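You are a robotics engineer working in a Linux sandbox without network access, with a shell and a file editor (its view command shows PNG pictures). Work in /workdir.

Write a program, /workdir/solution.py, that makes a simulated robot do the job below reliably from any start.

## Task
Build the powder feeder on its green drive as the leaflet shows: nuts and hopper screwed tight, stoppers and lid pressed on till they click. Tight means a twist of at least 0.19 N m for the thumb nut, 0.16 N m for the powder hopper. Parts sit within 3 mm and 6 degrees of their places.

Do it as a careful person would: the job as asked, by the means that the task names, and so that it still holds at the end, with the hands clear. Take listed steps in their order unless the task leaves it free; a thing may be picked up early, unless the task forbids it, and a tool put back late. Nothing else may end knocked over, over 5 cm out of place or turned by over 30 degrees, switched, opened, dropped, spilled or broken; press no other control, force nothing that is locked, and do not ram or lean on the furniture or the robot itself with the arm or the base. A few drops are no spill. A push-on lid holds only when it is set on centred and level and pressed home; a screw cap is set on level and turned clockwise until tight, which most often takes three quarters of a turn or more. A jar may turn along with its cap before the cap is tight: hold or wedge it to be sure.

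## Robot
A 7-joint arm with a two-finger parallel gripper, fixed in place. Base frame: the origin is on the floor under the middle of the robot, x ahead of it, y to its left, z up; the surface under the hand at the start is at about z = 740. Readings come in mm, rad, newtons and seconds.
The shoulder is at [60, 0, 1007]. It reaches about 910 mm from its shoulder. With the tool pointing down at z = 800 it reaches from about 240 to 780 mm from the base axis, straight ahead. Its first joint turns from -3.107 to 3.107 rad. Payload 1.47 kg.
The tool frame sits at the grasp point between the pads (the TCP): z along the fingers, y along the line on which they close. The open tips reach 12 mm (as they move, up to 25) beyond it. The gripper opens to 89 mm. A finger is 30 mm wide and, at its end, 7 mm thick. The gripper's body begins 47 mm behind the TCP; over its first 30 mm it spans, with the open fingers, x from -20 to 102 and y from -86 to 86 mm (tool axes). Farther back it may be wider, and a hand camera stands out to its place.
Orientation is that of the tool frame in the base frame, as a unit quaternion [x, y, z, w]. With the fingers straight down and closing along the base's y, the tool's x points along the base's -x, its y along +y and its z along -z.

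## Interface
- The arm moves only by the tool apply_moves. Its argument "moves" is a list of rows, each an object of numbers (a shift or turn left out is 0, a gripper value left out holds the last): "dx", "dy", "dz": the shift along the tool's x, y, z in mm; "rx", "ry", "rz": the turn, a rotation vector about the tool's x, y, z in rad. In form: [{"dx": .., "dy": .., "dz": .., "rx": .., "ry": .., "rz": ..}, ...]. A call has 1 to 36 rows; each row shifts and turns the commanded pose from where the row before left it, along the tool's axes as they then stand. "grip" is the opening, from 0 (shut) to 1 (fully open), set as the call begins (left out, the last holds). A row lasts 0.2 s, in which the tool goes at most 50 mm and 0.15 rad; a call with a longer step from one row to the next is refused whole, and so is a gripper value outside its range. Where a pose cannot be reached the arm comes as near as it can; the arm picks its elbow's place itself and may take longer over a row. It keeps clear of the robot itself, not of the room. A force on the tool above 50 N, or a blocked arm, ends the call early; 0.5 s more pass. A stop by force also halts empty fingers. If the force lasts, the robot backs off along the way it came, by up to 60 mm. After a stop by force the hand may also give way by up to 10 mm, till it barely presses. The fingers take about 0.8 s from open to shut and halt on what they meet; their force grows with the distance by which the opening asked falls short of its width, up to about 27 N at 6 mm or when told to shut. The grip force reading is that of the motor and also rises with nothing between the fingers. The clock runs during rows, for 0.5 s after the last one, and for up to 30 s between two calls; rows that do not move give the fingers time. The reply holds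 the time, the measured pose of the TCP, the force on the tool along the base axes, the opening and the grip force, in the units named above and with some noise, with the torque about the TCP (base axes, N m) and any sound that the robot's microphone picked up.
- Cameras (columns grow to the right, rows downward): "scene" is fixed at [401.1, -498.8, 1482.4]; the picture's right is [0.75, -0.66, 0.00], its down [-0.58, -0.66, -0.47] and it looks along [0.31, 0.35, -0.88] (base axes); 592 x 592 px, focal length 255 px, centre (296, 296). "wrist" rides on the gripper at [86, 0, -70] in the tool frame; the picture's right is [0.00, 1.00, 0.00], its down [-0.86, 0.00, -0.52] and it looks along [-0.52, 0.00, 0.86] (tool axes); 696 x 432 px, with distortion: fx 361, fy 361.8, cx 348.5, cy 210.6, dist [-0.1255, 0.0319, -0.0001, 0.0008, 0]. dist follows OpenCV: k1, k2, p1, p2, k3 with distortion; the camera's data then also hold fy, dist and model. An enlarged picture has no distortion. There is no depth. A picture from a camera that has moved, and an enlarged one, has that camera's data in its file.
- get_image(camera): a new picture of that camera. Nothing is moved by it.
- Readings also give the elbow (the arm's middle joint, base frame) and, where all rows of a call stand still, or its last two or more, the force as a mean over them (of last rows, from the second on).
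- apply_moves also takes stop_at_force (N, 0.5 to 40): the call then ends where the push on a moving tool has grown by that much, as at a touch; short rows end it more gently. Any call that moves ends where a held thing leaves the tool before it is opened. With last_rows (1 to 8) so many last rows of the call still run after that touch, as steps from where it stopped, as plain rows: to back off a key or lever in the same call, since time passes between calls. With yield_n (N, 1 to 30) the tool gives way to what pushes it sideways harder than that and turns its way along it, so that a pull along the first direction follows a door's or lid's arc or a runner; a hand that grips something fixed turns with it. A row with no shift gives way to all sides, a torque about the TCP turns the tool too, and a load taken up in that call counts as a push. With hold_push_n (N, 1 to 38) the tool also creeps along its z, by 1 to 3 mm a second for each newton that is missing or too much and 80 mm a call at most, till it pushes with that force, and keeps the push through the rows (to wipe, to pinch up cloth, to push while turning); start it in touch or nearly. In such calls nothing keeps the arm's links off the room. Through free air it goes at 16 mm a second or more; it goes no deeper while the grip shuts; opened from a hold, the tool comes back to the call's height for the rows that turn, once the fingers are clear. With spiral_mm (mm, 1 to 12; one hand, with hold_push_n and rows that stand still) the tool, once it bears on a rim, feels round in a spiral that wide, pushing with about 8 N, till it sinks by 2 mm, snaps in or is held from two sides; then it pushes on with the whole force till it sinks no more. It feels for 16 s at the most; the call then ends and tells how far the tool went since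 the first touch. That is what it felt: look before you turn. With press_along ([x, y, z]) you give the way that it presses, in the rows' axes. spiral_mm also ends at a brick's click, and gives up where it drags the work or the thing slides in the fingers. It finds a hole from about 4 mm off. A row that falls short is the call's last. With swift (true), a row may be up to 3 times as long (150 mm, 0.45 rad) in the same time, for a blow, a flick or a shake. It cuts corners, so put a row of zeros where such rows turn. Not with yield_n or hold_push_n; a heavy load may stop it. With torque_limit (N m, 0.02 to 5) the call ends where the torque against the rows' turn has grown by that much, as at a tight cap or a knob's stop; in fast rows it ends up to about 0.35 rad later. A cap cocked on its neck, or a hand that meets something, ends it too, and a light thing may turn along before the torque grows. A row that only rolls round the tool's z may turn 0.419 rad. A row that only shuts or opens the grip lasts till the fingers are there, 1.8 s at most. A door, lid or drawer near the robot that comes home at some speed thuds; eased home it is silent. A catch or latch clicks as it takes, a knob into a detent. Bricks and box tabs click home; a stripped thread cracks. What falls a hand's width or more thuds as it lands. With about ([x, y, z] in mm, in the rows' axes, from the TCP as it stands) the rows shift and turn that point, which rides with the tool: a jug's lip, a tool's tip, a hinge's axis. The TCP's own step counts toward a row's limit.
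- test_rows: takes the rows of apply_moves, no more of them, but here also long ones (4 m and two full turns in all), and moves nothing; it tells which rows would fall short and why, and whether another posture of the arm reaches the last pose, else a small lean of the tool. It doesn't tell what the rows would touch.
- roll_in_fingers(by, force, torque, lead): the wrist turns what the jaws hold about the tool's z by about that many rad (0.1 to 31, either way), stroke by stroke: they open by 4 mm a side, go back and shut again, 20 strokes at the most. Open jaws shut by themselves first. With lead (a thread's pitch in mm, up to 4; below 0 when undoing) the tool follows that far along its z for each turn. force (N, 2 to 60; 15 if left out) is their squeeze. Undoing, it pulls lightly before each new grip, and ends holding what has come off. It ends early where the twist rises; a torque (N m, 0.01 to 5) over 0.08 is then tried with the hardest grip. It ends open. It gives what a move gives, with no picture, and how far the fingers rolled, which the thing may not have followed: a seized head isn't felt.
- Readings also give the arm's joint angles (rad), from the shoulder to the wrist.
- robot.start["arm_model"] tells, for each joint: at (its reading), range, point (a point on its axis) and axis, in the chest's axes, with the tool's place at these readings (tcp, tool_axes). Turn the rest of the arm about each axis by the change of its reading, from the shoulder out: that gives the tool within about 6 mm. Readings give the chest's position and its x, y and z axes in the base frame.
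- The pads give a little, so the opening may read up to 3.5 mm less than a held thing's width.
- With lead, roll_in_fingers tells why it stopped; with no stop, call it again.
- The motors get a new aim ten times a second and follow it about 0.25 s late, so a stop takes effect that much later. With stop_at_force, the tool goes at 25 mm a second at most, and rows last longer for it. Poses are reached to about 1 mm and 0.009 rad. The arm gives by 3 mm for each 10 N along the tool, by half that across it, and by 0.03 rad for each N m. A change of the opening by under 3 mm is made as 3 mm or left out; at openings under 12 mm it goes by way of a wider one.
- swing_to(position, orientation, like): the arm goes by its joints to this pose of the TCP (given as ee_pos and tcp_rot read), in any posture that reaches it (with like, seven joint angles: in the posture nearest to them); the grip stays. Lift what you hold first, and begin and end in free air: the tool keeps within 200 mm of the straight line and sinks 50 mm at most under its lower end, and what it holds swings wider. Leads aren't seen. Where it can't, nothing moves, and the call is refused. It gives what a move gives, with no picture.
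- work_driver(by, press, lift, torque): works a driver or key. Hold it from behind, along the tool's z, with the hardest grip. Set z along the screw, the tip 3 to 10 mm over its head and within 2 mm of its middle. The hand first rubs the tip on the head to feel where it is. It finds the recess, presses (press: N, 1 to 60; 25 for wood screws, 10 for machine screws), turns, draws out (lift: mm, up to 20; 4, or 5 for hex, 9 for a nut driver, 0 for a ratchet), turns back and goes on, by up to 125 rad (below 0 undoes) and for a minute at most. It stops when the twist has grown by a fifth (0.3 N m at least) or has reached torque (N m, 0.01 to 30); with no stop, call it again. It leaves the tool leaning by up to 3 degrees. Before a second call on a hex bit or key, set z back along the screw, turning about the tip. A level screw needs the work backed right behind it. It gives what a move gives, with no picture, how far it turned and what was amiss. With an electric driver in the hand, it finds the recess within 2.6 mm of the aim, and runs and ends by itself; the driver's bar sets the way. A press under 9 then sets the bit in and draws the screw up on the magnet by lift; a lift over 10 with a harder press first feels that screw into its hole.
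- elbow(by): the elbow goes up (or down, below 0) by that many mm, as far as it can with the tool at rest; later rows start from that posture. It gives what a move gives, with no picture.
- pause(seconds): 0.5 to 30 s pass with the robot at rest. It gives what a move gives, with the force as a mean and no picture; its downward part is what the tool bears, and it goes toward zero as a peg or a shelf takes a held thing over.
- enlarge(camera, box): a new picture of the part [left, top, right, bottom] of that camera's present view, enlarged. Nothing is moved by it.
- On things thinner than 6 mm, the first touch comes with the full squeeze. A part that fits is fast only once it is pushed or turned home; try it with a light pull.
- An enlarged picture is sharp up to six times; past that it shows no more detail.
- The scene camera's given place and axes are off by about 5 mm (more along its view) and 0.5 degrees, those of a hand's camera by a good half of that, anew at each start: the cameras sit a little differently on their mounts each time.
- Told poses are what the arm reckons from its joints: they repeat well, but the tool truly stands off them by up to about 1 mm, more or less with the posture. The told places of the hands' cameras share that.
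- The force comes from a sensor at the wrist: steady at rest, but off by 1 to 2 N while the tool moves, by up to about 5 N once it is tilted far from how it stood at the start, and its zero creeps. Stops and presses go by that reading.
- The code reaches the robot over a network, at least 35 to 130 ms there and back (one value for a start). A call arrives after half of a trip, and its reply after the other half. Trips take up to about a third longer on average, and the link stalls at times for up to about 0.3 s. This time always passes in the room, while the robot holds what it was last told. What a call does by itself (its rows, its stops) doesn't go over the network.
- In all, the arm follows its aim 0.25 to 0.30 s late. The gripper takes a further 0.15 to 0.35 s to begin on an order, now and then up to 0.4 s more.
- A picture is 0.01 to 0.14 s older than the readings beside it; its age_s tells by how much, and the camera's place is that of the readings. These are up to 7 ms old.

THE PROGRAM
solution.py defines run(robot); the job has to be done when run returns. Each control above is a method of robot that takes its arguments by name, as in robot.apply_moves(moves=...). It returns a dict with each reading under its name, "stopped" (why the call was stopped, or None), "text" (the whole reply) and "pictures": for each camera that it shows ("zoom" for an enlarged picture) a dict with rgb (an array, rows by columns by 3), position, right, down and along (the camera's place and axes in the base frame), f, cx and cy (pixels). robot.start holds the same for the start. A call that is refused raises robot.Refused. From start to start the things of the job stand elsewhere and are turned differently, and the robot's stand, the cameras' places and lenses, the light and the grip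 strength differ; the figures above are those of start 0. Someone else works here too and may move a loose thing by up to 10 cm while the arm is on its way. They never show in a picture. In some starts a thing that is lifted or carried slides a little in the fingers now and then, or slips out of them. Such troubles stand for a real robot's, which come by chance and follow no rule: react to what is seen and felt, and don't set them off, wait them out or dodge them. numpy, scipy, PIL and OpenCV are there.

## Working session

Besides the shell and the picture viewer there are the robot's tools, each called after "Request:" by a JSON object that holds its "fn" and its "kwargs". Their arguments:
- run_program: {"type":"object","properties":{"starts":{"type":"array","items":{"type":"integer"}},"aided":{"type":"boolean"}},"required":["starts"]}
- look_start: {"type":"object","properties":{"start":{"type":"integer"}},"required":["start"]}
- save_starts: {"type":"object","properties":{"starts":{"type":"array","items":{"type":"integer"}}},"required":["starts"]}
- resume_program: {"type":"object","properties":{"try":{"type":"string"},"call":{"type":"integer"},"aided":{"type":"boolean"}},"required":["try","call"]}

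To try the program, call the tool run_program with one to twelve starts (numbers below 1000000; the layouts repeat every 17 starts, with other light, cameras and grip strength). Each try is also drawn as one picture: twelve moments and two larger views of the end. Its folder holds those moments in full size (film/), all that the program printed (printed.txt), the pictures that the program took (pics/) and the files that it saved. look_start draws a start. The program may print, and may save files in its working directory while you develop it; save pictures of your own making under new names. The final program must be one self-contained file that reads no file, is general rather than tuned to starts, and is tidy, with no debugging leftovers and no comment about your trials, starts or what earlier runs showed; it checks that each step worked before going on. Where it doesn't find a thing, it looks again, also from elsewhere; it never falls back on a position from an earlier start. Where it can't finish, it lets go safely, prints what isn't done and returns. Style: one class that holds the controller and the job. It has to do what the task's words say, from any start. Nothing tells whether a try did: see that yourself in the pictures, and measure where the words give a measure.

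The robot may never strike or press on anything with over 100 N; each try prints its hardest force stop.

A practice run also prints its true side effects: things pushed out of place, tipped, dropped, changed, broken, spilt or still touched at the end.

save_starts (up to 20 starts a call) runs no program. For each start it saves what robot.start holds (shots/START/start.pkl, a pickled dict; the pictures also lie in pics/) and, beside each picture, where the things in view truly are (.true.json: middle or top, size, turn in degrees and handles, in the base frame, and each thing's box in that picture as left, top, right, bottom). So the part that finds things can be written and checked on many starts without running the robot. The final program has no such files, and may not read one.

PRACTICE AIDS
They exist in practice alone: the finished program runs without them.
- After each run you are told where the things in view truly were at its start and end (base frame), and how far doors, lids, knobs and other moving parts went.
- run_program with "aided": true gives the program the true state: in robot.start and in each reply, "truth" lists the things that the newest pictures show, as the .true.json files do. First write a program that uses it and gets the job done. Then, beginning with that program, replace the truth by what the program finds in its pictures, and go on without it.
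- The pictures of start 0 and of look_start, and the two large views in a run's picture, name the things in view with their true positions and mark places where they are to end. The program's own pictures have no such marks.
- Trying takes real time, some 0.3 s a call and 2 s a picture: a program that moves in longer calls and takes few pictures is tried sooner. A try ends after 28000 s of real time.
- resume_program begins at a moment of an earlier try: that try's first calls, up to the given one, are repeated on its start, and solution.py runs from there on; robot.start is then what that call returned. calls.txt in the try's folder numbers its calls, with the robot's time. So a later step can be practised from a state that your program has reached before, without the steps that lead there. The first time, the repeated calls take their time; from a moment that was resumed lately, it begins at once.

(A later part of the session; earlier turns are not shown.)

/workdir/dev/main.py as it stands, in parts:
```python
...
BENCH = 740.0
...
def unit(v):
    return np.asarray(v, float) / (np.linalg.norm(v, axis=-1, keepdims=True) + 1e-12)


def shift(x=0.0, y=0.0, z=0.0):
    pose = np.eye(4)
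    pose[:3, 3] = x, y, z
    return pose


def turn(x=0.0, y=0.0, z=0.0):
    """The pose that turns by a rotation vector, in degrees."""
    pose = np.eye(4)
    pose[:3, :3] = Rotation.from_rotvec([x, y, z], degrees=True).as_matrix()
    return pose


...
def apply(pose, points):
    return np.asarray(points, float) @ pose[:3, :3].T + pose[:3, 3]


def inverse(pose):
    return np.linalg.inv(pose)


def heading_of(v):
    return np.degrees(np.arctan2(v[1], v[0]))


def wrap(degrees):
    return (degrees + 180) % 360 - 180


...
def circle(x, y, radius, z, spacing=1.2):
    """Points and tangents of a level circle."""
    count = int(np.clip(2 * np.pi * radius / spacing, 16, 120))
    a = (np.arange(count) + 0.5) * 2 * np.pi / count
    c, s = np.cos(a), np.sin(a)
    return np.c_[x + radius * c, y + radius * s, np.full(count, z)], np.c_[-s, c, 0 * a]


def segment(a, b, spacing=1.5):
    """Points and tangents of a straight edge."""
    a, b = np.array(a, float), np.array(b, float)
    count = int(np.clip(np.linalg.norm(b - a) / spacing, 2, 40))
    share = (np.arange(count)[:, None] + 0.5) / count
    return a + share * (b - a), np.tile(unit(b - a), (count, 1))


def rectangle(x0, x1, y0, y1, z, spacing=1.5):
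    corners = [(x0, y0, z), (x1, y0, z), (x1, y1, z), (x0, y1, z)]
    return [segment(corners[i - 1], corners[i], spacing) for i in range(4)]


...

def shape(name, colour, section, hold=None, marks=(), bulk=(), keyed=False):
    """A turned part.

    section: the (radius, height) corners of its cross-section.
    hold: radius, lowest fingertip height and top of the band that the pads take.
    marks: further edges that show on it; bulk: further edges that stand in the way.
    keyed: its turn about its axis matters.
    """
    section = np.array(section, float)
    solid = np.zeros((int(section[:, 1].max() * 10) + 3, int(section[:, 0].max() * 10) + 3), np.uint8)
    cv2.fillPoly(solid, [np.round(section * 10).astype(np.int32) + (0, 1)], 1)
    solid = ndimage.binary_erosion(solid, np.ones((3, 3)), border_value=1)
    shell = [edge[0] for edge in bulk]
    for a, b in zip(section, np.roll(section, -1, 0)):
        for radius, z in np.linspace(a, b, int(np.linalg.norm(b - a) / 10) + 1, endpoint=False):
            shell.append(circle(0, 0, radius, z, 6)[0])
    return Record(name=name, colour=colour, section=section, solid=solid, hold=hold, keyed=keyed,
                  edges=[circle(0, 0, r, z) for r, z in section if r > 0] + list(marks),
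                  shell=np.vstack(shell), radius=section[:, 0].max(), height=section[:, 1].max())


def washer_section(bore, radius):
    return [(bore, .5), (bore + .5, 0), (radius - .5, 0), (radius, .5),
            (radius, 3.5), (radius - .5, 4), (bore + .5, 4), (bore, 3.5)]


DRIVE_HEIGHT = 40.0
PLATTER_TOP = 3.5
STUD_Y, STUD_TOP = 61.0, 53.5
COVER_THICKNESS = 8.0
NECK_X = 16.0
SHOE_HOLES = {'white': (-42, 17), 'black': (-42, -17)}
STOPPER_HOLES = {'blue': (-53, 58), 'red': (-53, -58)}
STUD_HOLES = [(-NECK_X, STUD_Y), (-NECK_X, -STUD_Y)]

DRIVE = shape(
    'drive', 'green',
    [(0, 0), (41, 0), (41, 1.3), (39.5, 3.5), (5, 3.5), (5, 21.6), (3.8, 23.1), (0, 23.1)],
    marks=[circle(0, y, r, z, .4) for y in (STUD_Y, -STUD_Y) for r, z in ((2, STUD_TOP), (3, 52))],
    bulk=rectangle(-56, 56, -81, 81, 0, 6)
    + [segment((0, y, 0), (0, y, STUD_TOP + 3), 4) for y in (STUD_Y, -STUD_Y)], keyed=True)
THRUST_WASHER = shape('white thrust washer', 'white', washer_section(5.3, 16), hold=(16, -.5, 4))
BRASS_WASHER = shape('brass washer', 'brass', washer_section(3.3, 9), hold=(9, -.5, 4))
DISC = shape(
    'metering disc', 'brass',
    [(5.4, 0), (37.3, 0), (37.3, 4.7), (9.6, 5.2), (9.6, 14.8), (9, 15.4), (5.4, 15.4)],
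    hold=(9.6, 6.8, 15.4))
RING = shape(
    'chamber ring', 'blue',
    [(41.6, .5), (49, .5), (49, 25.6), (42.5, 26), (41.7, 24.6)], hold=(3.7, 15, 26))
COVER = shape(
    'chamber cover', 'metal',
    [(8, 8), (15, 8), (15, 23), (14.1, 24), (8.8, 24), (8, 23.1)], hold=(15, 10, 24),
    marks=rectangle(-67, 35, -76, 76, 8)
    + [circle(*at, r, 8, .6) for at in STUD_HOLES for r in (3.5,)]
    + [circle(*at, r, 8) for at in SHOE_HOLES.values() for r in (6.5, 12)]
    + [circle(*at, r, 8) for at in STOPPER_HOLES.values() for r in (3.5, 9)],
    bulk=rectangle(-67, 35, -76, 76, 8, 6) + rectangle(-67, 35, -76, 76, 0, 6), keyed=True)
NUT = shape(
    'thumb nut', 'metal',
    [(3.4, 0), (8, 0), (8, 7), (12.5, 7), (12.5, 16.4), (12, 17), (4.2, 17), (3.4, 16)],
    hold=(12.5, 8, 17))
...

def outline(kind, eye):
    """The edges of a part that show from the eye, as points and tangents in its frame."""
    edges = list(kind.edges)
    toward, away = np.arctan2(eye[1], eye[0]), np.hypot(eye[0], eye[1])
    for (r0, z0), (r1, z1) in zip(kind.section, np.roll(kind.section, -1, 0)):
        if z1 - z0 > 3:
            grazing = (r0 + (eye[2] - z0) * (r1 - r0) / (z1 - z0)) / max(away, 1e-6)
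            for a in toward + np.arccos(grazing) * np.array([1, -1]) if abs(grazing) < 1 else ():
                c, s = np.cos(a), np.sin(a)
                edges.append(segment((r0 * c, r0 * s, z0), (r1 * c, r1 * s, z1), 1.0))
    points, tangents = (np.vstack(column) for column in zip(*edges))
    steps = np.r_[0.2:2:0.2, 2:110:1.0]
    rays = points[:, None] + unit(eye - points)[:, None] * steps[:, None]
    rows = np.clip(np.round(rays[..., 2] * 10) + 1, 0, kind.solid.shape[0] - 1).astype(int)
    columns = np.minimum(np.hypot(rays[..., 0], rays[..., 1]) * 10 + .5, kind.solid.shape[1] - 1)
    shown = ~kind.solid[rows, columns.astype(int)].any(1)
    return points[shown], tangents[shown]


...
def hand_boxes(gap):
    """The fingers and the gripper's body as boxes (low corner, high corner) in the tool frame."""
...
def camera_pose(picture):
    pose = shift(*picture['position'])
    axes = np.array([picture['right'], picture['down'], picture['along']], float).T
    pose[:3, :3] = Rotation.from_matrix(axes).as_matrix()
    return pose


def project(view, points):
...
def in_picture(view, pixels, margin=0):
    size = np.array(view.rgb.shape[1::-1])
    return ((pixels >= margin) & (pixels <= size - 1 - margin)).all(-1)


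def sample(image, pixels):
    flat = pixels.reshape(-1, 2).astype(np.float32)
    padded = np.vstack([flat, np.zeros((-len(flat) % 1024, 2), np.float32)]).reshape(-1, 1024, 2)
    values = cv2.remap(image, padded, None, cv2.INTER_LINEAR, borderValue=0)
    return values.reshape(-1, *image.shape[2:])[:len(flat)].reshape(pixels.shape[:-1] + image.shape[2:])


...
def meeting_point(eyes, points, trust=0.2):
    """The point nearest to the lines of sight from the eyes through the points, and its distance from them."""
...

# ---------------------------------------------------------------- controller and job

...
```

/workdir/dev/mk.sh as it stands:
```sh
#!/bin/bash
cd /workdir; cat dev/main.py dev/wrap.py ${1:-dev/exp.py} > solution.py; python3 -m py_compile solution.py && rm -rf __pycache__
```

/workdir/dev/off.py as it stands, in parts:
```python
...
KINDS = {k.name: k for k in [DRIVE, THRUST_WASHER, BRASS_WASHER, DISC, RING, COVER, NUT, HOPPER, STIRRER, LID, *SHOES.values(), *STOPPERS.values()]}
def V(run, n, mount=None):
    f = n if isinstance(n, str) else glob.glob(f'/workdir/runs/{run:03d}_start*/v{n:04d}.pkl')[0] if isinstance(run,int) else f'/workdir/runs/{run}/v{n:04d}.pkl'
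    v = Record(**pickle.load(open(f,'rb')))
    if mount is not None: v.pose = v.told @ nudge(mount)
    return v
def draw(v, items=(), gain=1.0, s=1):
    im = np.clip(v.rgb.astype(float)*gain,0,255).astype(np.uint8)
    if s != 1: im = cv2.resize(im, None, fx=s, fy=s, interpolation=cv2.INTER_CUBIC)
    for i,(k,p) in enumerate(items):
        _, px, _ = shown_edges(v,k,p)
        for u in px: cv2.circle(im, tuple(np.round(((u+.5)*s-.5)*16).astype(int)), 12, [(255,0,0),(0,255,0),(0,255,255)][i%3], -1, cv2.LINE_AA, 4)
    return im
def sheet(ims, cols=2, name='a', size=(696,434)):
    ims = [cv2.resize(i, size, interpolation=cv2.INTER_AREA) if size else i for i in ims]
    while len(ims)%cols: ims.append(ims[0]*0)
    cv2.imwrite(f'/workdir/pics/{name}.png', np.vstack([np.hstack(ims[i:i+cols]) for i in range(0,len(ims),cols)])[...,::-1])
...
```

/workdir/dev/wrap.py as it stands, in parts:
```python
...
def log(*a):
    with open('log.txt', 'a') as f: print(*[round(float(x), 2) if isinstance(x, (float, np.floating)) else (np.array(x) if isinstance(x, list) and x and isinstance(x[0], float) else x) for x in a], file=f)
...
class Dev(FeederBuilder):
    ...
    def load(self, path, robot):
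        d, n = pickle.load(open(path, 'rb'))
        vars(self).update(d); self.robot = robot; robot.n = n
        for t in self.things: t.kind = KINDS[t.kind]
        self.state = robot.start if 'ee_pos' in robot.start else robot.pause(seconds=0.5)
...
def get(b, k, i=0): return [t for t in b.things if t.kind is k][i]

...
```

View /workdir/pics/a.png

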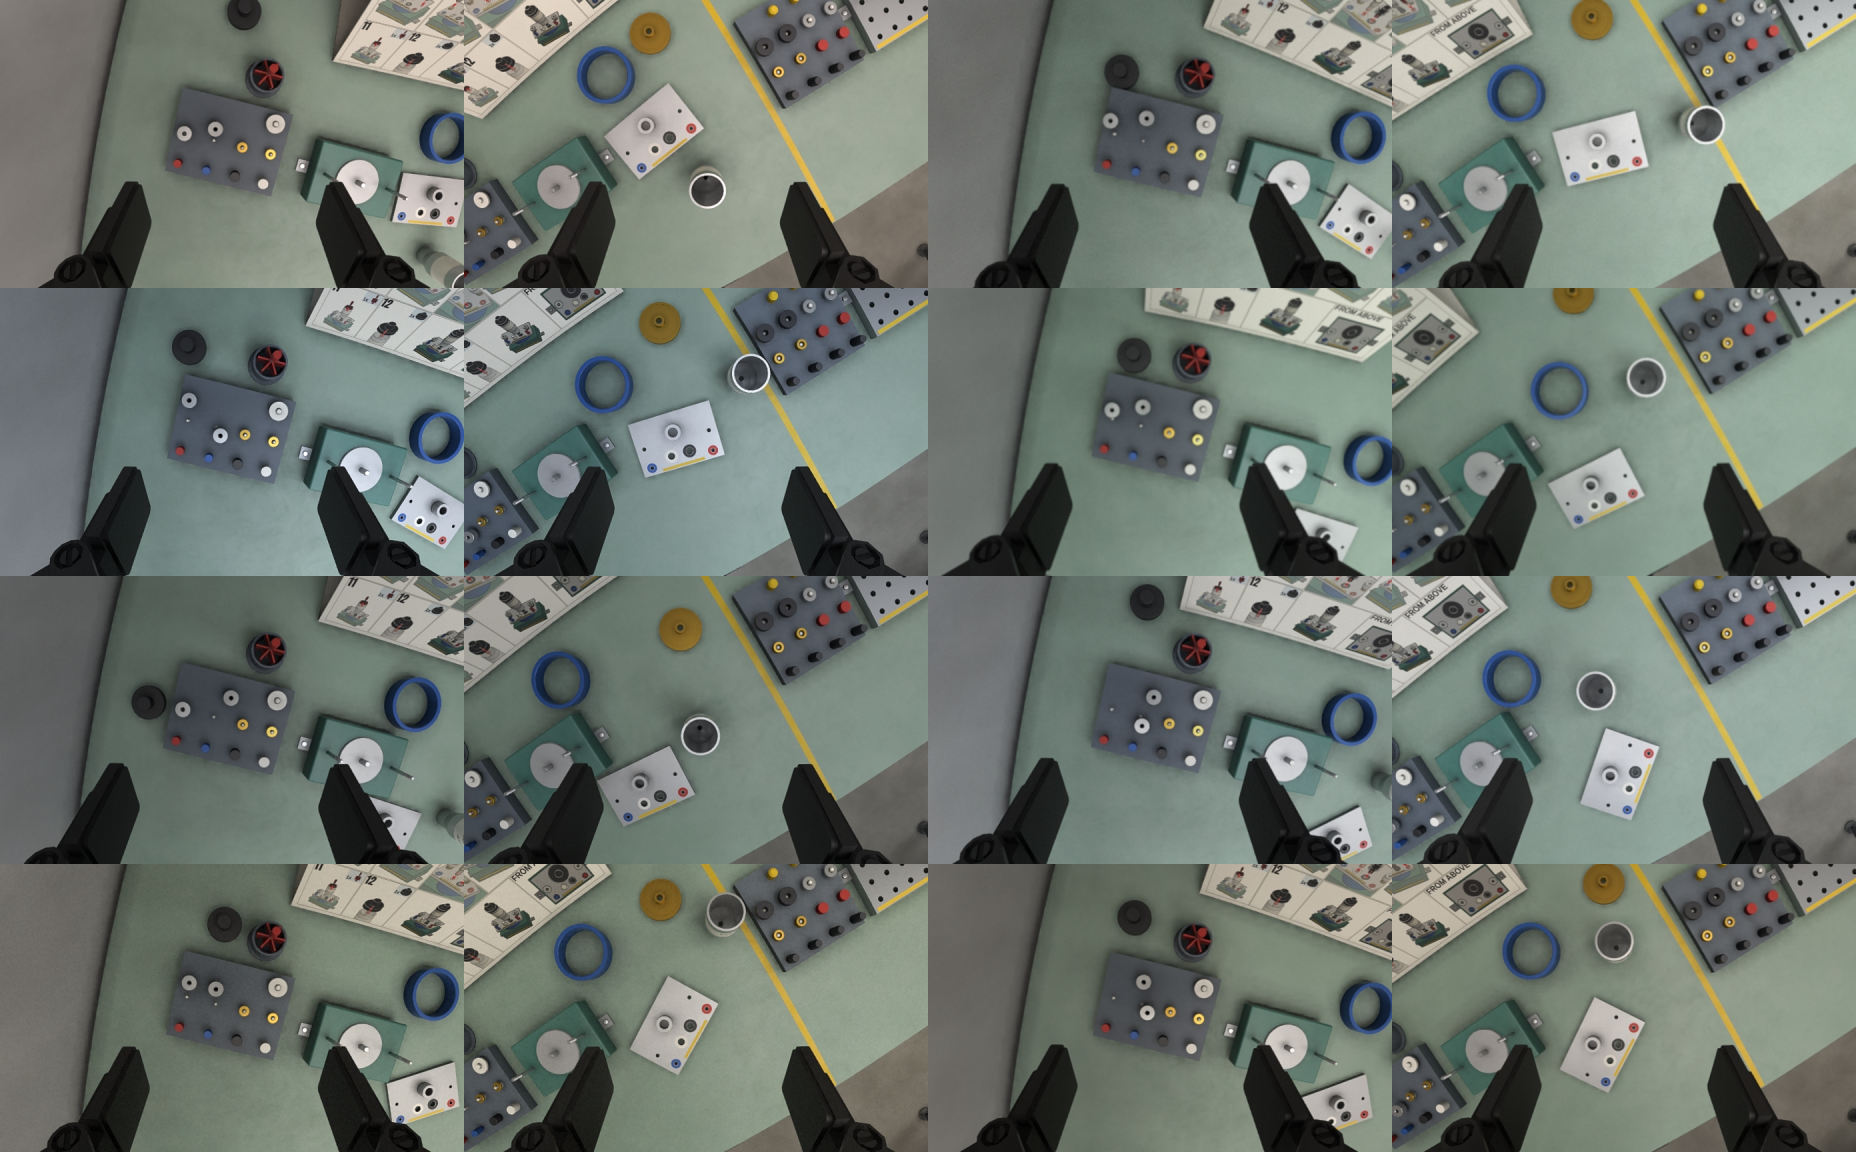

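```bash
cd /workdir
python3 - <<'E'
s=open('dev/main.py').read()
a=s.index('def washer_section'); b=s.index('def outline(')
new='''def washer_section(bore, radius):
    return [(bore, .5), (bore + .5, 0), (radius - .4, 0), (radius, .4),
            (radius, 3.6), (radius - .4, 4), (bore + .5, 4), (bore, 3.5)]


def fin_edges():
    for angle in range(0, 360, 60):
        for y in (-1.55, 1.55):
            yield segment(*apply(turn(z=angle), [(5, y, 56.6), (21.4, y, 56.6)]))
            yield segment(*apply(turn(z=angle), [(21.9, y, 35), (21.9, y, 55.6)]), 2.5)


DRIVE_HEIGHT = 40.0
PLATTER_TOP = 3.5
STUD_Y, STUD_TOP = 61.0, 53.5
COVER_THICKNESS = 8.0
NECK_X = 16.0
SHOE_HOLES = {'black': (-42, -17), 'white': (-42, 17)}
STOPPER_HOLES = {'red': (-53, -58), 'blue': (-53, 58)}
STUD_HOLES = [(-NECK_X, STUD_Y), (-NECK_X, -STUD_Y)]

DRIVE = shape(
    'drive', 'green',
    [(0, 0), (41, 0), (41, 1.3), (39.5, 3.5), (5, 3.5), (5, 21.6), (3.8, 23.1), (0, 23.1)],
    marks=[circle(0, y, r, z, .4) for y in (STUD_Y, -STUD_Y) for r, z in ((2, STUD_TOP), (3, 52))],
    bulk=rectangle(-56, 56, -81, 81, 0, 6)
    + [segment((0, y, 0), (0, y, STUD_TOP + 3), 4) for y in (STUD_Y, -STUD_Y)], period=360)
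THRUST_WASHER = shape('white thrust washer', 'white', washer_section(5.3, 15.95), hold=(16, -.5, 4))
BRASS_WASHER = shape('brass washer', 'brass', washer_section(3.4, 9), hold=(9, -.5, 4))
DISC = shape(
    'metering disc', 'brass',
    [(5.35, 0), (37.3, 0), (37.3, 3.8), (36.5, 4.6), (9.6, 5.2), (9.6, 14.25), (9, 14.85), (5.35, 14.85)],
    hold=(9.6, 6.8, 15.4))
RING = shape(
    'chamber ring', 'blue',
    [(41.6, .5), (49, .5), (49, 25.6), (42.5, 26), (41.7, 24.6)], hold=(3.7, 15, 26))
COVER = shape(
    'chamber cover', 'metal',
    [(8, 8), (15, 8), (15, 23), (14.1, 24), (8.8, 24), (8, 23.1)], hold=(15, 10, 24),
    marks=rectangle(-67, 35, -76, 76, 8)
    + [circle(*at, 3.5, 8, .6) for at in STUD_HOLES]
    + [circle(*at, r, 8) for at in SHOE_HOLES.values() for r in (6.5, 12)]
    + [circle(*at, r, 8) for at in STOPPER_HOLES.values() for r in (3.5, 9)],
    bulk=rectangle(-67, 35, -76, 76, 8, 6) + rectangle(-67, 35, -76, 76, 0, 6), period=360)
NUT = shape(
    'thumb nut', 'metal',
    [(3.35, 0), (6.75, 0), (6.75, 7.45), (12.4, 7.45), (12.4, 16.6), (12, 17), (4.15, 17), (3.35, 16.2)],
    hold=(12.5, 8, 17))
SHOE_SECTION = [(0, 0), (4.6, 0), (5.9, 1.3), (5.9, 19.6), (9, 19.6), (9, 34.4), (8.4, 35), (0, 35)]
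SHOES = {colour: shape(f'{colour} shoe', colour, SHOE_SECTION, hold=(9, 24, 35)) for colour in SHOE_HOLES}
STOPPER_SECTION = [(0, 0), (1, 0), (2.9, 2), (2.9, 8.5), (4.5, 8.5), (4.5, 14.3), (6.9, 14.3),
                   (6.9, 27.5), (6.4, 28), (0, 28)]
STOPPERS = {colour: shape(f'{colour} stopper', colour, STOPPER_SECTION, hold=(7, 16, 28))
            for colour in STOPPER_HOLES}
HOPPER = shape(
    'powder hopper', 'metal',
    [(15.5, 0), (19.15, 0), (19.15, 18.55), (26.95, 36.75), (26.95, 49.4), (26.95, 79.3), (26.95, 96),
     (23.9, 96), (23.9, 37), (8, 16), (8, 14), (15.5, 14)], hold=(27, 74, 96))
STIRRER = shape(
    'stirrer', 'red',
    [(0, 0), (3, 0), (6.75, 5.5), (6.75, 6.5), (2.9, 6.5), (2.9, 78.2), (5.9, 78.2), (5.9, 101.5),
     (5.4, 102), (0, 102)], hold=(6, 86, 102),
    marks=fin_edges(), bulk=[circle(0, 0, 22, z, 6) for z in (34, 45, 57)], period=60)
LID = shape(
    'hopper lid', 'black',
    [(0, 1), (29.8, 1), (29.8, 13.2), (28.8, 14.2), (12, 14.2), (12, 33), (11, 34), (0, 34)],
    hold=(12, 18, 34))


'''
s=s[:a]+new+s[b:]
s=s.replace("bulk=(), keyed=False):","bulk=(), period=0):").replace("    keyed: its turn about its axis matters.","    period: the turn about its axis after which it looks the same again; 0 if it is round.")
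s=s.replace("hold=hold, keyed=keyed,","hold=hold, period=period,\n                  keyed=period == 360,")
open('dev/main.py','w').write(s)
E
cat > /tmp/s.py <<'E'
from off import *
import collections
NAMES = {'spreader shoe': 'white shoe', 'suction shoe': 'black shoe', 'gas stopper': 'blue stopper', 'outlet stopper': 'red stopper'}
def view(pic):
    return Record(rgb=np.asarray(pic['rgb'],np.uint8),pose=camera_pose(pic),fx=pic['f'],fy=pic.get('fy',pic['f']),cx=pic['cx'],cy=pic['cy'],dist=pic.get('dist'),slopes={})
face={'white thrust washer':(11,4),'brass washer':(6,4),'metering disc':(25,5),'chamber ring':(45,26),'thumb nut':(8.5,17),'white shoe':(4,35),'black shoe':(4,35),'blue stopper':(3,28),'red stopper':(3,28),'powder hopper':(25.5,96),'stirrer':(2,102),'hopper lid':(20,14),'chamber cover':(40,8)}
st=collections.defaultdict(list)
for s in (1,2,4,7,11,13,14,16):
    for i in range(6):
        d=pickle.load(open(f'/workdir/runs/008_start{s}/S{i}.pkl','rb')); v=view(d['pic'])
        g=np.array([(x,y,740) for x in range(420,850,10) for y in range(-470,350,10)]); px=project(v,g); px=px[in_picture(v,px)]
        bench=np.median(sample(v.rgb,px),0)
        if i==1: print(s,bench)
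        def feat(P):
            px=project(v,P)
            if not in_picture(v,px,5).all() or px[:,1].max()>270: return None
            c=np.log((np.median(sample(v.rgb,px),0)+8)/(bench+8)); return c.mean(),c[0]-c[1],c[2]-c[1]
        items=[(NAMES.get(t['name'],t['name']),t) for t in d['truth']]
        for n,t in items:
            if n in face:
                r,z=face[n]; f=feat(circle(*t['centre'][:2],r,t['foot_top_z'][0]+z)[0])
                if f: st[n].append(f)
                if n=='powder hopper':
                    f=feat(circle(*t['centre'][:2],15,836)[0])
                    if f: st['hopper inside'].append(f)
        for n,P in (('platter',circle(650,-80,30,783)[0]),('green',circle(650,-80,48,780)[0]),('tray',circle(630,155,8,762)[0]),('bench',circle(520,0,30,740)[0]),('bench2',circle(780,-50,20,740)[0]),('line',segment((600,-497,740),(700,-497,740))[0]),('cup',circle(785,120,26.5,784)[0])):
            f=feat(P)
            if f: st[n].append(f)
for n,a in st.items():
    a=np.array(a); print(f'{n:22s}',len(a),'L',np.percentile(a[:,0],[0,50,100]),'a',np.percentile(a[:,1],[0,50,100]),'b',np.percentile(a[:,2],[0,50,100]))
E
dev/py /tmp/s.py
```

```text
1 [113. 121. 108.]
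2 [121.5 137.  125. ]
4 [109. 118. 104.]
7 [108. 128. 123.]
11 [114. 131. 118.]
13 [102. 117. 107.]
14 [105. 120. 113.]
16 [108. 119. 104.]
white thrust washer    32 L [0.34 0.46 0.55] a [0.12 0.13 0.16] b [0.03 0.05 0.07]
brass washer           72 L [-0.58 -0.29  0.52] a [0.13 0.29 0.34] b [-0.64 -0.37  0.14]
stirrer                16 L [-0.75 -0.51 -0.09] a [0.05 1.09 1.16] b [-0.05  0.    0.03]
thumb nut              59 L [-0.47 -0.02  0.52] a [0.02 0.11 0.14] b [0.02 0.08 0.14]
blue stopper           24 L [-0.83 -0.23 -0.16] a [-0.31 -0.17 -0.08] b [0.39 0.53 0.6 ]
red stopper            24 L [-1.02 -0.44 -0.34] a [0.64 0.98 1.16] b [0.   0.03 0.09]
tray                   24 L [-0.42 -0.28 -0.21] a [0.04 0.05 0.08] b [0.13 0.15 0.18]
bench2                 40 L [-0.01  0.07  0.2 ] a [-0.03 -0.01  0.02] b [-0.03 -0.01  0.  ]
cup                    16 L [-0.64 -0.44 -0.29] a [0.06 0.1  0.18] b [0.06 0.13 0.15]
metering disc          12 L [-0.43 -0.33 -0.11] a [0.34 0.35 0.36] b [-0.78 -0.76 -0.73]
chamber ring           23 L [-0.74 -0.21  0.01] a [-0.31 -0.21 -0.  ] b [0.15 0.51 0.59]
chamber cover          20 L [0.21 0.43 0.6 ] a [0.11 0.12 0.13] b [0.07 0.09 0.1 ]
hopper lid             21 L [-1.21 -1.12 -0.85] a [0.09 0.12 0.16] b [0.08 0.11 0.13]
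platter                32 L [0.11 0.34 0.47] a [0.1  0.12 0.13] b [0.06 0.09 0.1 ]
line                   24 L [-1.19 -0.96 -0.14] a [-0.03  0.01  0.1 ] b [-0.07  0.07  0.16]
powder hopper          16 L [-0.33  0.14  0.57] a [0.   0.07 0.13] b [-0.56  0.04  0.11]
hopper inside          21 L [-0.69 -0.6  -0.39] a [0.07 0.1  0.12] b [0.07 0.09 0.11]
green                  24 L [-0.38 -0.22 -0.17] a [-0.27 -0.23 -0.18] b [-0.01  0.01  0.03]
white shoe             16 L [0.43 0.5  0.6 ] a [0.11 0.13 0.14] b [0.04 0.05 0.07]
black shoe             20 L [-0.86 -0.53 -0.4 ] a [0.1  0.12 0.14] b [0.07 0.1  0.14]
bench                  8 L [0.01 0.02 0.04] a [-0.01 -0.    0.  ] b [0.   0.   0.01]
```

```bash
cd /workdir && cat > /tmp/s.py <<'E'
from off import *
ims=[]
for r,n in ((14,161),(14,163),(17,202),(17,204)):
    v=V(r,n); ims.append(draw(v,[],1.3))
sheet(ims)
import json
for s in range(17):
    T=json.load(open(f'/workdir/shots/{s}/pics/000_scene.true.json')); T=T['things'] if isinstance(T,dict) else T
    T2=json.load(open(f'/workdir/shots/{s}/pics/000_wrist.true.json')); T2=T2['things'] if isinstance(T2,dict) else T2
    seen={(t['name'],tuple(t['centre'])):t for t in T+T2}
    print(s,[(n.split()[-1],[int(x) for x in c[:2]])+((t['yaw'],) if 'leaf' in n or 'cover' in n else ()) for (n,c),t in sorted(seen.items()) if any(w in n for w in ('nut','leaf','lid','disc','ring','cover','powder'))])
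E
dev/py /tmp/s.py
```

```text
0 [('cover', [575, -285], -81.0), ('ring', [716, -252]), ('lid', [891, 184]), ('disc', [776, -376]), ('hopper', [550, -454]), ('nut', [655, 199]), ('nut', [702, 187])]
1 [('cover', [642, -271], -83.0), ('ring', [770, -255]), ('lid', [890, 183]), ('disc', [794, -360]), ('hopper', [525, -309]), ('nut', [660, 230]), ('nut', [680, 181])]
2 [('cover', [599, -285], -108.0), ('ring', [761, -212]), ('lid', [765, 245]), ('disc', [801, -395]), ('hopper', [555, -444]), ('nut', [680, 240]), ('nut', [698, 183])]
3 [('cover', [565, -255], -62.0), ('ring', [744, -234]), ('lid', [835, 229]), ('disc', [744, -383]), ('hopper', [554, -447]), ('nut', [675, 235]), ('nut', [695, 181])]
4 [('cover', [545, -253], -59.0), ('ring', [756, -239]), ('lid', [803, 230]), ('disc', [791, -412]), ('hopper', [680, -369]), ('nut', [650, 167]), ('nut', [698, 185])]
5 [('cover', [531, -225], -123.0), ('ring', [705, -218]), ('lid', [764, 249]), ('disc', [751, -379]), ('hopper', [634, -417]), ('nut', [668, 168]), ('nut', [679, 216])]
6 [('cover', [629, -287], -94.0), ('ring', [753, -201]), ('lid', [792, 220]), ('disc', [814, -388]), ('hopper', [664, -437]), ('nut', [674, 175]), ('nut', [696, 226])]
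7 [('cover', [590, -286], -105.0), ('ring', [740, -231]), ('lid', [783, 260]), ('disc', [780, -373]), ('hopper', [621, -439]), ('nut', [649, 170]), ('nut', [694, 234])]
8 [('cover', [624, -283], -117.0), ('ring', [774, -226]), ('lid', [831, 248]), ('disc', [774, -405]), ('hopper', [630, -431]), ('nut', [660, 230]), ('nut', [701, 157])]
9 [('cover', [522, -182], -62.0), ('ring', [681, -243]), ('lid', [793, 251]), ('disc', [749, -381]), ('hopper', [581, -440]), ('nut', [660, 180]), ('nut', [703, 229])]
10 [('cover', [585, -302], -81.0), ('ring', [746, -187]), ('lid', [862, 233]), ('disc', [772, -412]), ('hopper', [629, -445]), ('nut', [647, 222]), ('nut', [701, 183])]
11 [('cover', [515, -224], -95.0), ('ring', [700, -270]), ('lid', [774, 221]), ('disc', [836, -381]), ('hopper', [636, -399]), ('nut', [675, 232]), ('nut', [691, 183])]
12 [('cover', [519, -283], -114.0), ('ring', [788, -147]), ('lid', [831, 226]), ('disc', [656, -292]), ('hopper', [605, -431]), ('nut', [675, 176]), ('nut', [698, 239])]
13 [('cover', [526, -186], -95.0), ('ring', [769, -165]), ('lid', [654, 298]), ('disc', [730, -390]), ('hopper', [570, -329]), ('nut', [661, 231]), ('nut', [698, 159])]
14 [('cover', [498, -268], -51.0), ('ring', [748, -200]), ('lid', [853, 217]), ('disc', [828, -374]), ('hopper', [645, -324]), ('nut', [646, 174]), ('nut', [697, 166])]
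15 [('cover', [547, -252], -82.0), ('ring', [716, -293]), ('lid', [778, 245]), ('disc', [739, -430]), ('hopper', [510, -394]), ('nut', [644, 173]), ('nut', [688, 221])]
16 [('cover', [576, -273], -61.0), ('ring', [773, -209]), ('lid', [796, 198]), ('disc', [779, -375]), ('hopper', [684, -439]), ('nut', [685, 185])]
```

View /workdir/pics/a.png

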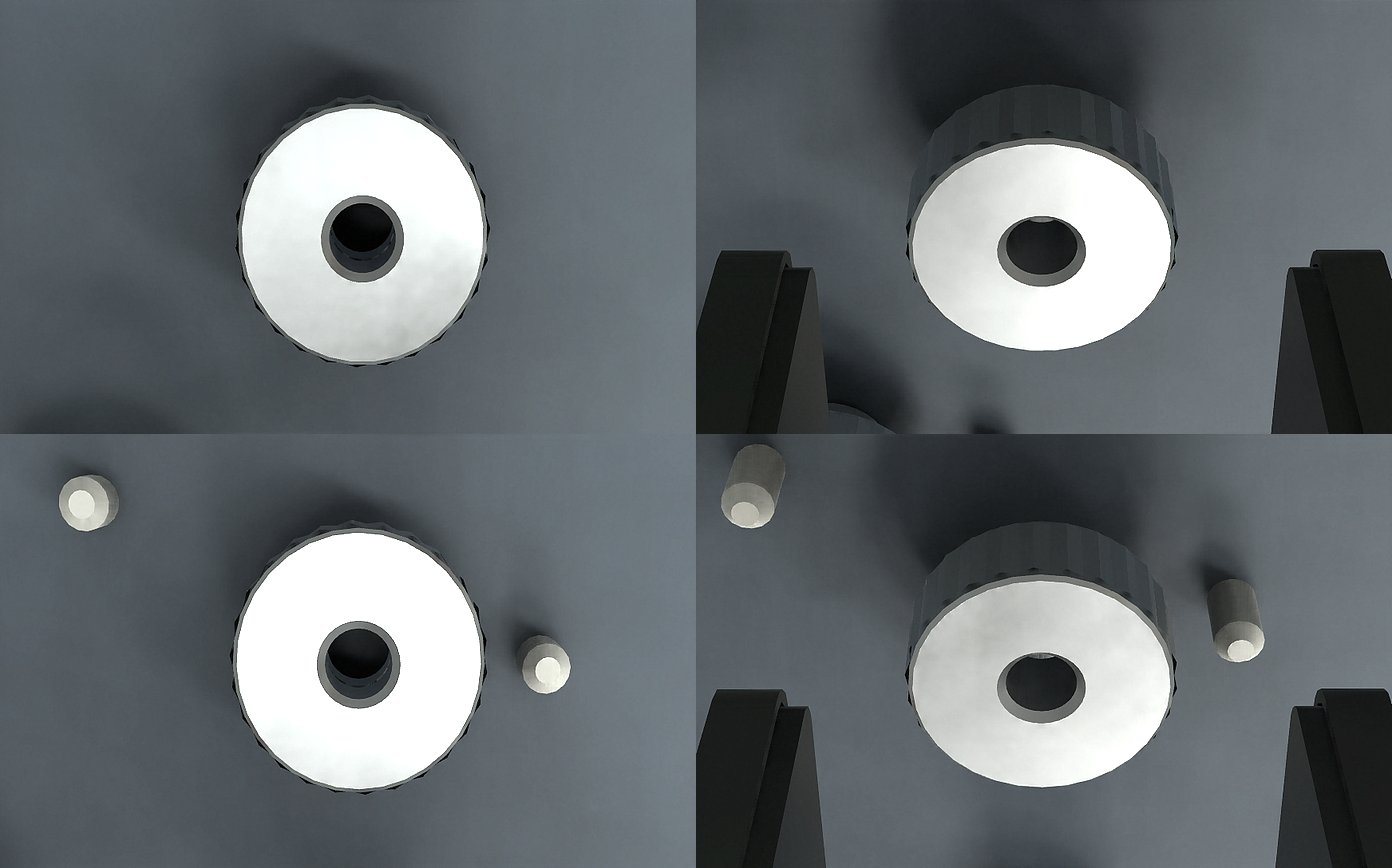

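```bash
cd /workdir && cat > /tmp/s.py <<'E'
from off import *
def ray(v,u):
    s=np.array(v.rgb.shape[1::-1])/np.array([696,434]); u=np.array(u)*s
    return v.pose[:3,3]+150*unit(v.pose[:3,:3]@[(u[0]-v.cx)/v.fx,(u[1]-v.cy)/v.fy,1])
a,b=V(17,202),V(17,204)
for p,q in (((547,235),(544,216)),((81,70),(49,81))):
    print(meeting_point([a.pose[:3,3],b.pose[:3,3]],[ray(a,p),ray(b,q)],1e-4))
print(a.hint)
E
dev/py /tmp/s.py
```

```text
(array([659.92, 179.2 , 770.17]), np.float64(0.18366592772184515))
(array([659.97, 229.07, 770.34]), np.float64(0.12022767344121109))
('thumb nut', array([[  1.,   0.,   0., 655.],
       [  0.,   1.,   0., 199.],
       [  0.,   0.,   1., 762.],
       [  0.,   0.,   0.,   1.]]))
```

```bash
cd /workdir
python3 - <<'E'
s=open('dev/main.py').read()
s=s.replace('''def shape(name, colour, section, hold=None,''','''def shape(name, section, face, hold=None,''')
s=s.replace('''    hold: radius, lowest''','''    face: the height of its telling level face, then its coloured rings (colour, radii, x, y).
    hold: radius, lowest''')
s=s.replace("Record(name=name, colour=colour, section","Record(name=name, face=face, section")
a=s.index('DRIVE = shape('); b=s.index('def outline(')
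new='''DRIVE = shape(
    'drive', [(0, 0), (41, 0), (41, 1.3), (39.5, 3.5), (5, 3.5), (5, 21.6), (3.8, 23.1), (0, 23.1)],
    face=(1.5, ('metal', 8, 37, 0, 0), *[('green', 0, 12, x, y) for x in (-38, 38) for y in (-63, 63)]),
    marks=[circle(0, y, r, z, .4) for y in (STUD_Y, -STUD_Y) for r, z in ((2, STUD_TOP), (3, 52))],
    bulk=rectangle(-56, 56, -81, 81, 0, 6)
    + [segment((0, y, 0), (0, y, STUD_TOP + 3), 4) for y in (STUD_Y, -STUD_Y)], period=180)
THRUST_WASHER = shape('white thrust washer', washer_section(5.3, 15.95),
                      face=(4, ('white', 7, 14, 0, 0)), hold=(16, -.5, 4))
BRASS_WASHER = shape('brass washer', washer_section(3.4, 9),
                     face=(4, ('brass', 4, 8, 0, 0)), hold=(9, -.5, 4))
DISC = shape(
    'metering disc',
    [(5.35, 0), (37.3, 0), (37.3, 3.8), (36.5, 4.6), (9.6, 5.2), (9.6, 14.25), (9, 14.85), (5.35, 14.85)],
    face=(4, ('brass', 14, 34, 0, 0)), hold=(9.6, 6.8, 15.4))
RING = shape('chamber ring', [(41.6, .5), (49, .5), (49, 25.6), (42.5, 26), (41.7, 24.6)],
             face=(26, ('blue', 43, 48, 0, 0)), hold=(3.7, 15, 26))
COVER = shape(
    'chamber cover', [(8, 8), (15, 8), (15, 23), (14.1, 24), (8.8, 24), (8, 23.1)],
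    face=(8, *[('metal', 0, 20, 10, y) for y in (-50, 50)],
          *[(colour, 3, 9, *at) for colour, at in STOPPER_HOLES.items()]),
    marks=rectangle(-67, 35, -76, 76, 8)
    + [circle(*at, 3.5, 8, .6) for at in STUD_HOLES]
    + [circle(*at, r, 8) for at in SHOE_HOLES.values() for r in (6.5, 12)]
    + [circle(*at, r, 8) for at in STOPPER_HOLES.values() for r in (3.5, 9)],
    bulk=rectangle(-67, 35, -76, 76, 8, 6) + rectangle(-67, 35, -76, 76, 0, 6),
    hold=(15, 10, 24), period=360)
NUT = shape(
    'thumb nut',
    [(3.35, 0), (6.75, 0), (6.75, 7.45), (12.4, 7.45), (12.4, 16.6), (12, 17), (4.15, 17), (3.35, 16.2)],
    face=(17, ('metal', 5, 11, 0, 0)), hold=(12.5, 9.5, 17))
SHOES = {colour: shape(
    f'{colour} shoe', [(0, 0), (4.6, 0), (5.9, 1.3), (5.9, 19.6), (9, 19.6), (9, 34.4), (8.4, 35), (0, 35)],
    face=(35, (colour, 0, 7, 0, 0)), hold=(9, 24, 35)) for colour in SHOE_HOLES}
STOPPERS = {colour: shape(
    f'{colour} stopper',
    [(0, 0), (1, 0), (2.9, 2), (2.9, 8.5), (4.5, 8.5), (4.5, 14.3), (6.9, 14.3), (6.9, 27.5), (6.4, 28), (0, 28)],
    face=(28, (colour, 0, 5, 0, 0)), hold=(7, 16, 28)) for colour in STOPPER_HOLES}
HOPPER = shape(
    'powder hopper',
    [(15.5, 0), (19.15, 0), (19.15, 18.55), (26.95, 36.75), (26.95, 49.4), (26.95, 79.3), (26.95, 96),
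     (23.9, 96), (23.9, 37), (8, 16), (8, 14), (15.5, 14)],
    face=(96, ('metal', 0, 26, 0, 0)), hold=(27, 74, 96))
STIRRER = shape(
    'stirrer',
    [(0, 0), (3, 0), (6.75, 5.5), (6.75, 6.5), (2.9, 6.5), (2.9, 78.2), (5.9, 78.2), (5.9, 101.5),
     (5.4, 102), (0, 102)],
    face=(102, ('red', 0, 5, 0, 0)), marks=fin_edges(),
    bulk=[circle(0, 0, 22, z, 6) for z in (34, 45, 57)], hold=(6, 86, 102), period=60)
LID = shape(
    'hopper lid', [(0, 1), (29.8, 1), (29.8, 13.2), (28.8, 14.2), (12, 14.2), (12, 33), (11, 34), (0, 34)],
    face=(14, ('black', 0, 27, 0, 0)), hold=(12, 18, 34))


'''
s=s[:a]+new+s[b:]
a=s.index('# ---------------------------------------------------------------- controller and job')
new='''# ---------------------------------------------------------------- finding things

CELL = 2.0
# Range of brightness, tint (red and blue over green) and its tolerance: logarithms, against the bench.
COLOURS = {
    'bench': ((-.5, .4), (0, 0), .06),
    'green': ((-.6, 0), (-.23, .01), .1),
    'tray': ((-.6, -.1), (.05, .15), .05),
    'metal': ((-.9, .9), (.12, .09), .06),
    'white': ((.25, .9), (.13, .05), .08),
    'black': ((-1.8, -.42), (.12, .1), .07),
    'brass': ((-.8, .6), (.33, -.65), .35),
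    'red': ((-1.2, .1), (1, .03), .5),
    'blue': ((-1, .2), (-.2, .52), .25),
    'paper': ((0, .9), (.15, 0), .07)}


def level_grid(window, z, spacing=CELL):
    x, y = np.meshgrid(np.arange(*window[0], spacing), np.arange(*window[1], spacing), indexing='ij')
    return np.stack([x, y, np.full(x.shape, z)], -1)


def add_tones(view):
    """Adds the picture's colours against the bench's, and the mask of what the fingers leave clear."""
    clear = np.ones(view.rgb.shape[:2], np.uint8)
    for box in hand_boxes(view.gap)[:8]:
        corners = np.stack(np.meshgrid(*box.T), -1).reshape(-1, 3)
        pixels = np.clip(project(view, apply(view.tool, corners)), -5000, 5000).astype(np.int32)
        cv2.fillConvexPoly(clear, cv2.convexHull(pixels), 0)
    view.clear = ndimage.binary_erosion(clear, iterations=4).astype(np.float32)
    tones = np.log(cv2.GaussianBlur(view.rgb.astype(np.float32), (0, 0), .7) + 8)
    pixels = project(view, level_grid(((420, 850), (-470, 350)), BENCH, 8))
    view.tones = tones - np.median(sample(tones, pixels[sample(view.clear, pixels) > .9]), axis=0)
    return view


def likeness(tones, colour):
    (dark, bright), (red, blue), tolerance = COLOURS[colour]
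    r, g, b = np.moveaxis(tones, -1, 0)
    level = (r + g + b) / 3
    off = (((level - np.clip(level, dark, bright)) / .1) ** 2
           + ((r - g - red) ** 2 + (b - g - blue) ** 2) / tolerance ** 2)
    return 1 / (1 + off * off)


def laid_flat(views, grid):
    """Each view's tones on a level grid, with the cells that it sees."""
    for view in views:
        pixels = project(view, grid)
        seen = sample(view.clear, pixels) > .99
        if seen.any():
            yield sample(view.tones, pixels), seen


def evidence(views, grid, colours):
    """Maps of some colours, and of the edges' doubled direction, as the views agree on them."""
    maps = np.zeros((len(colours) + 3, *grid.shape[:2]), np.float32)
    for tones, seen in laid_flat(views, grid):
        gx, gy = (cv2.Sobel(tones, -1, *order, scale=1 / 8) for order in ((0, 1), (1, 0)))
        xx, xy, yy = (np.einsum('ijk,ijk->ij', *pair) for pair in ((gx, gx), (gx, gy), (gy, gy)))
        power = xx + yy + .003
        maps += seen * np.array([*(likeness(tones, c) for c in colours), (xx - yy) / power, 2 * xy / power, seen])
    maps = maps[:-1] / (maps[-1] + .3)
    return dict(zip(colours, maps)), maps[-2:]


def face_score(kind, angle, colours, edges):
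    """How well a part's face, turned by that angle, suits each cell of the maps."""
    height, *rings = kind.face
    half = int(np.linalg.norm(kind.shell[:, :2], axis=1).max() / CELL) + 2
    cells = apply(turn(z=-angle), level_grid([(-half * CELL, half * CELL + 1)] * 2, 0))
    score = 1.0
    for colour, inner, outer, x, y in rings:
        away = np.hypot(cells[..., 0] - x, cells[..., 1] - y)
        stencil = ((away >= inner) & (away <= outer)).astype(np.float32)
        score = score * np.maximum(correlate(colours[colour], stencil / stencil.sum()), 0) ** (1 / len(rings))
    points, tangents = (apply(turn(z=angle), np.vstack(column)) for column in zip(*kind.edges))
    level = (np.abs(points[:, 2] - height) < 1.6) & (np.abs(tangents[:, 2]) < .1)
    doubled = 2 * np.arctan2(tangents[level, 1], tangents[level, 0])
    agreement = 0.0
    for field, weights in zip(edges, (-np.cos(doubled), -np.sin(doubled))):
        stencil = np.zeros(cells.shape[:2], np.float32)
        np.add.at(stencil, tuple((np.round(points[level, :2] / CELL).astype(int) + half).T), weights)
        agreement = agreement + correlate(field, stencil / level.sum())
    return score * np.maximum(agreement, 0)


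def correlate(image, stencil):
    return cv2.filter2D(image, -1, stencil, borderType=cv2.BORDER_CONSTANT)


def sightings(views, kind, window, heights):
    """The places in a window where a part seems to stand, as (score, pose), the likeliest first."""
    found = []
    for z in heights:
        grid = level_grid(window, z + kind.face[0])
        maps = evidence(views, grid, sorted({ring[0] for ring in kind.face[1:]}))
        for angle in np.arange(0, kind.period, 4) - kind.period / 2 if kind.keyed else (0,):
            score = face_score(kind, angle, *maps)
            peaks = (score == cv2.dilate(score, np.ones((9, 9)))) & (score > max(.05, score.max() / 3))
            found += [(s, shift(x, y, z) @ turn(z=angle)) for s, (x, y, _) in zip(score[peaks], grid[peaks])]
    return sorted(found, key=lambda sighting: -sighting[0])


'''
s=s[:a]+new+s[a:]
s=s.replace("keyed=period == 360","keyed=period >= 180")
open('dev/main.py','w').write(s)
E
cat > dev/det.py <<'E'
from off import *
import time
NAMES = {'spreader shoe': 'white shoe', 'suction shoe': 'black shoe', 'gas stopper': 'blue stopper', 'outlet stopper': 'red stopper'}
st=pickle.load(open('/workdir/shots/0/start.pkl','rb'))
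T=shift(*st['ee_pos']); T[:3,:3]=Rotation.from_quat(st['tcp_rot']).as_matrix(); CAM=inverse(T)@camera_pose(st['pictures']['wrist'])
def view(pic):
    P=camera_pose(pic)
    return add_tones(Record(rgb=np.asarray(pic['rgb'],np.uint8),pose=P,told=P,fx=pic['f'],fy=pic.get('fy',pic['f']),cx=pic['cx'],cy=pic['cy'],dist=pic.get('dist'),slopes={},tool=P@inverse(CAM),gap=88.8))
def load(s):
    vs=[];truth={}
    for i in range(6):
        d=pickle.load(open(f'/workdir/runs/008_start{s}/S{i}.pkl','rb')); vs.append(view(d['pic']))
        for t in d['truth']: truth[(NAMES.get(t['name'],t['name']),tuple(t['centre']))]=t
    tp=[]
    for (n,c),t in truth.items():
        p=shift(c[0],c[1],t['foot_top_z'][0])
        if n=='chamber cover': p=p@turn(z=t['yaw']+90)@shift(16)
        tp.append((n,p))
    return vs,tp+[('drive',shift(650,-80,780))]
if __name__=='__main__':
  for s in map(int,sys.argv[1:]):
    vs,tp=load(s); print('start',s)
    for k in KINDS.values():
        t0=time.time()
        f=sightings(vs,k,((380,980),(-490,420)),[780] if k is DRIVE else [740] if k is COVER else range(740,773,4))
        out=[]
        for sc,p in f:
            if all(np.linalg.norm((p-q)[:2,3])>k.radius*1.5 for _,q in out): out.append((sc,p))
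            if len(out)>=4: break
        txt=''
        for sc,p in out:
            n,q=min(tp,key=lambda t:np.linalg.norm((t[1]-p)[:2,3]))
            txt+=f' | {sc:.2f} '+(f'OK {np.round((p-q)[:3,3]).astype(int)}'+(f' {wrap(heading_of(p[:3,0])-heading_of(q[:3,0])):.0f}' if k.keyed else '') if n==k.name and np.linalg.norm((p-q)[:2,3])<12 else f'{n} {np.round((p-q)[:3,3]).astype(int)}')
        print(f'  {k.name:20s}{time.time()-t0:.1f}s',txt)
E
dev/py dev/det.py 4 11
```

```text
start 4
  drive               1.5s  | 0.61 OK [-2  2  0] -2
  white thrust washer 0.6s  | 0.75 OK [-2  1 -5] | 0.32 chamber cover [-47  -5   0] | 0.28 chamber cover [-3  3 16] | 0.23 chamber cover [ 17 -57   0]
  brass washer        0.5s  | 0.53 OK [-2  2 -5] | 0.50 OK [-2  0 -5] | 0.48 metering disc [-1  2  8] | 0.19 metering disc [-5 16 28]
  metering disc       0.7s  | 0.64 OK [-3  4  0]
  chamber ring        0.7s  | 0.63 OK [-4  3  0]
  chamber cover       2.6s  | 0.45 OK [-1  3  0] 1
  thumb nut           0.6s  | 0.80 OK [-2  1 -6] | 0.79 OK [-2  1 -6] | 0.55 chamber cover [-3  1  0] | 0.37 white thrust washer [  2  -1 -17]
  powder hopper       0.6s  | 0.65 OK [-2  5  0] | 0.19 chamber ring [88 11  8] | 0.10 feeder leaflet [-113  -42   20] | 0.10 chamber ring [94 55 32]
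  stirrer             0.7s  | 0.39 OK [-3  2 -4] | 0.09 stirrer [ -7 -16  20] | 0.09 chamber ring [78 19 16] | 0.08 stirrer [-5 12 20]
  hopper lid          0.7s  | 0.60 OK [-5 -4  0] | 0.12 powder hopper [ 10 -37  32] | 0.10 chamber ring [132  19  24]
  black shoe          0.7s  | 0.56 OK [-2  0 -3] | 0.52 chamber ring [134  21   8] | 0.37 chamber ring [118  11  32] | 0.34 hopper lid [-5 -2  0]
  white shoe          0.7s  | 0.83 OK [-2  0 -3] | 0.34 white thrust washer [ -2   1 -29] | 0.24 feeder leaflet [-29 -94  28] | 0.23 feeder leaflet [-71 -86  16]
  red stopper         0.5s  | 0.68 OK [-2  2 -6] | 0.27 stirrer [ 7 -4 28] | 0.27 chamber ring [112 -11   0] | 0.25 stirrer [113 -40  20]
  blue stopper        0.5s  | 0.65 OK [-2  2 -6] | 0.12 chamber ring [114  51   0] | 0.07 blue stopper [  0 -20  10] | 0.07 chamber ring [16 11 24]
start 11
  drive               1.6s  | 0.46 OK [4 0 0] 2
  white thrust washer 0.7s  | 0.72 OK [ 4  1 -9] | 0.29 chamber cover [-37  21   0] | 0.27 chamber cover [ 3  1 12] | 0.18 chamber cover [-41 -11   0]
  brass washer        0.6s  | 0.47 OK [ 4  2 -9] | 0.44 OK [ 4  2 -9] | 0.38 metering disc [ 6 -1  4] | 0.23 metering disc [-2 13 28]
  metering disc       0.7s  | 0.56 OK [4 1 0]
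  chamber ring        0.6s  | 0.57 OK [4 2 0]
  chamber cover       2.5s  | 0.25 OK [5 1 0] 1
  thumb nut           0.7s  | 0.74 OK [  5   3 -10] | 0.62 OK [  3   2 -10] | 0.44 chamber cover [5 1 0] | 0.43 white shoe [4 2 9]
  powder hopper       0.7s  | 0.64 OK [4 3 0] | 0.14 chamber ring [158  98  12] | 0.11 feeder leaflet [-106  -97   28] | 0.09 chamber cover [ 5 -3 16]
  stirrer             0.6s  | 0.37 OK [ 3  0 -4] | 0.12 stirrer [ -1 -16  16] | 0.10 stirrer [-19   0  24] | 0.08 stirrer [-23  10  28]
  hopper lid          0.7s  | 0.50 OK [ 2 -3  0] | 0.11 powder hopper [  8 -43  32] | 0.08 feeder leaflet [ -58 -143   24]
  black shoe          0.5s  | 0.35 feeder leaflet [ -56 -143    8] | 0.33 feeder leaflet [-32  69   0] | 0.31 feeder leaflet [-44  59  20] | 0.29 feeder leaflet [-52 -23  32]
  white shoe          0.6s  | 0.47 OK [ 4 -2 -3] | 0.32 white thrust washer [  4   1 -29] | 0.24 feeder leaflet [-56 -89  16] | 0.22 feeder leaflet [ -54 -195   20]
  red stopper         0.6s  | 0.61 OK [  2   4 -10] | 0.29 stirrer [15 -4 24] | 0.19 stirrer [ 5 18  8] | 0.16 stirrer [-3 10 20]
  blue stopper        0.4s  | 0.57 OK [  2   4 -10] | 0.09 blue stopper [  4 -16   2] | 0.06 chamber cover [-27  37  24] | 0.05 chamber ring [24 -4 16]
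```

```bash
cd /workdir && cat > /tmp/s.py <<'E'
from det import *
ims=[]
for s in (1,7,11,13):
    vs,tp=load(s)
    grid=level_grid(((250,1100),(-700,600)),740,4)
    L=list(laid_flat(vs,grid)); n=sum(m.astype(float) for _,m in L)
    mean=sum(t*m[...,None] for t,m in L)/np.maximum(n,1)[...,None]
    ims.append(np.clip(np.exp(mean)*128*(n>0)[...,None],0,255).astype(np.uint8)[::-1,::-1])
    f=lambda c:sum(likeness(t,c)*m for t,m in L)/np.maximum(n,1)
    ims.append((np.dstack([f('paper'),np.max([likeness(t,'bench')*m for t,m in L],0),f('brass')+.5*f('tray')]).clip(0,1)*255).astype(np.uint8)[::-1,::-1])
sheet(ims,cols=2,size=(650,426))
E
dev/py /tmp/s.py
```

```text
(no output)
```

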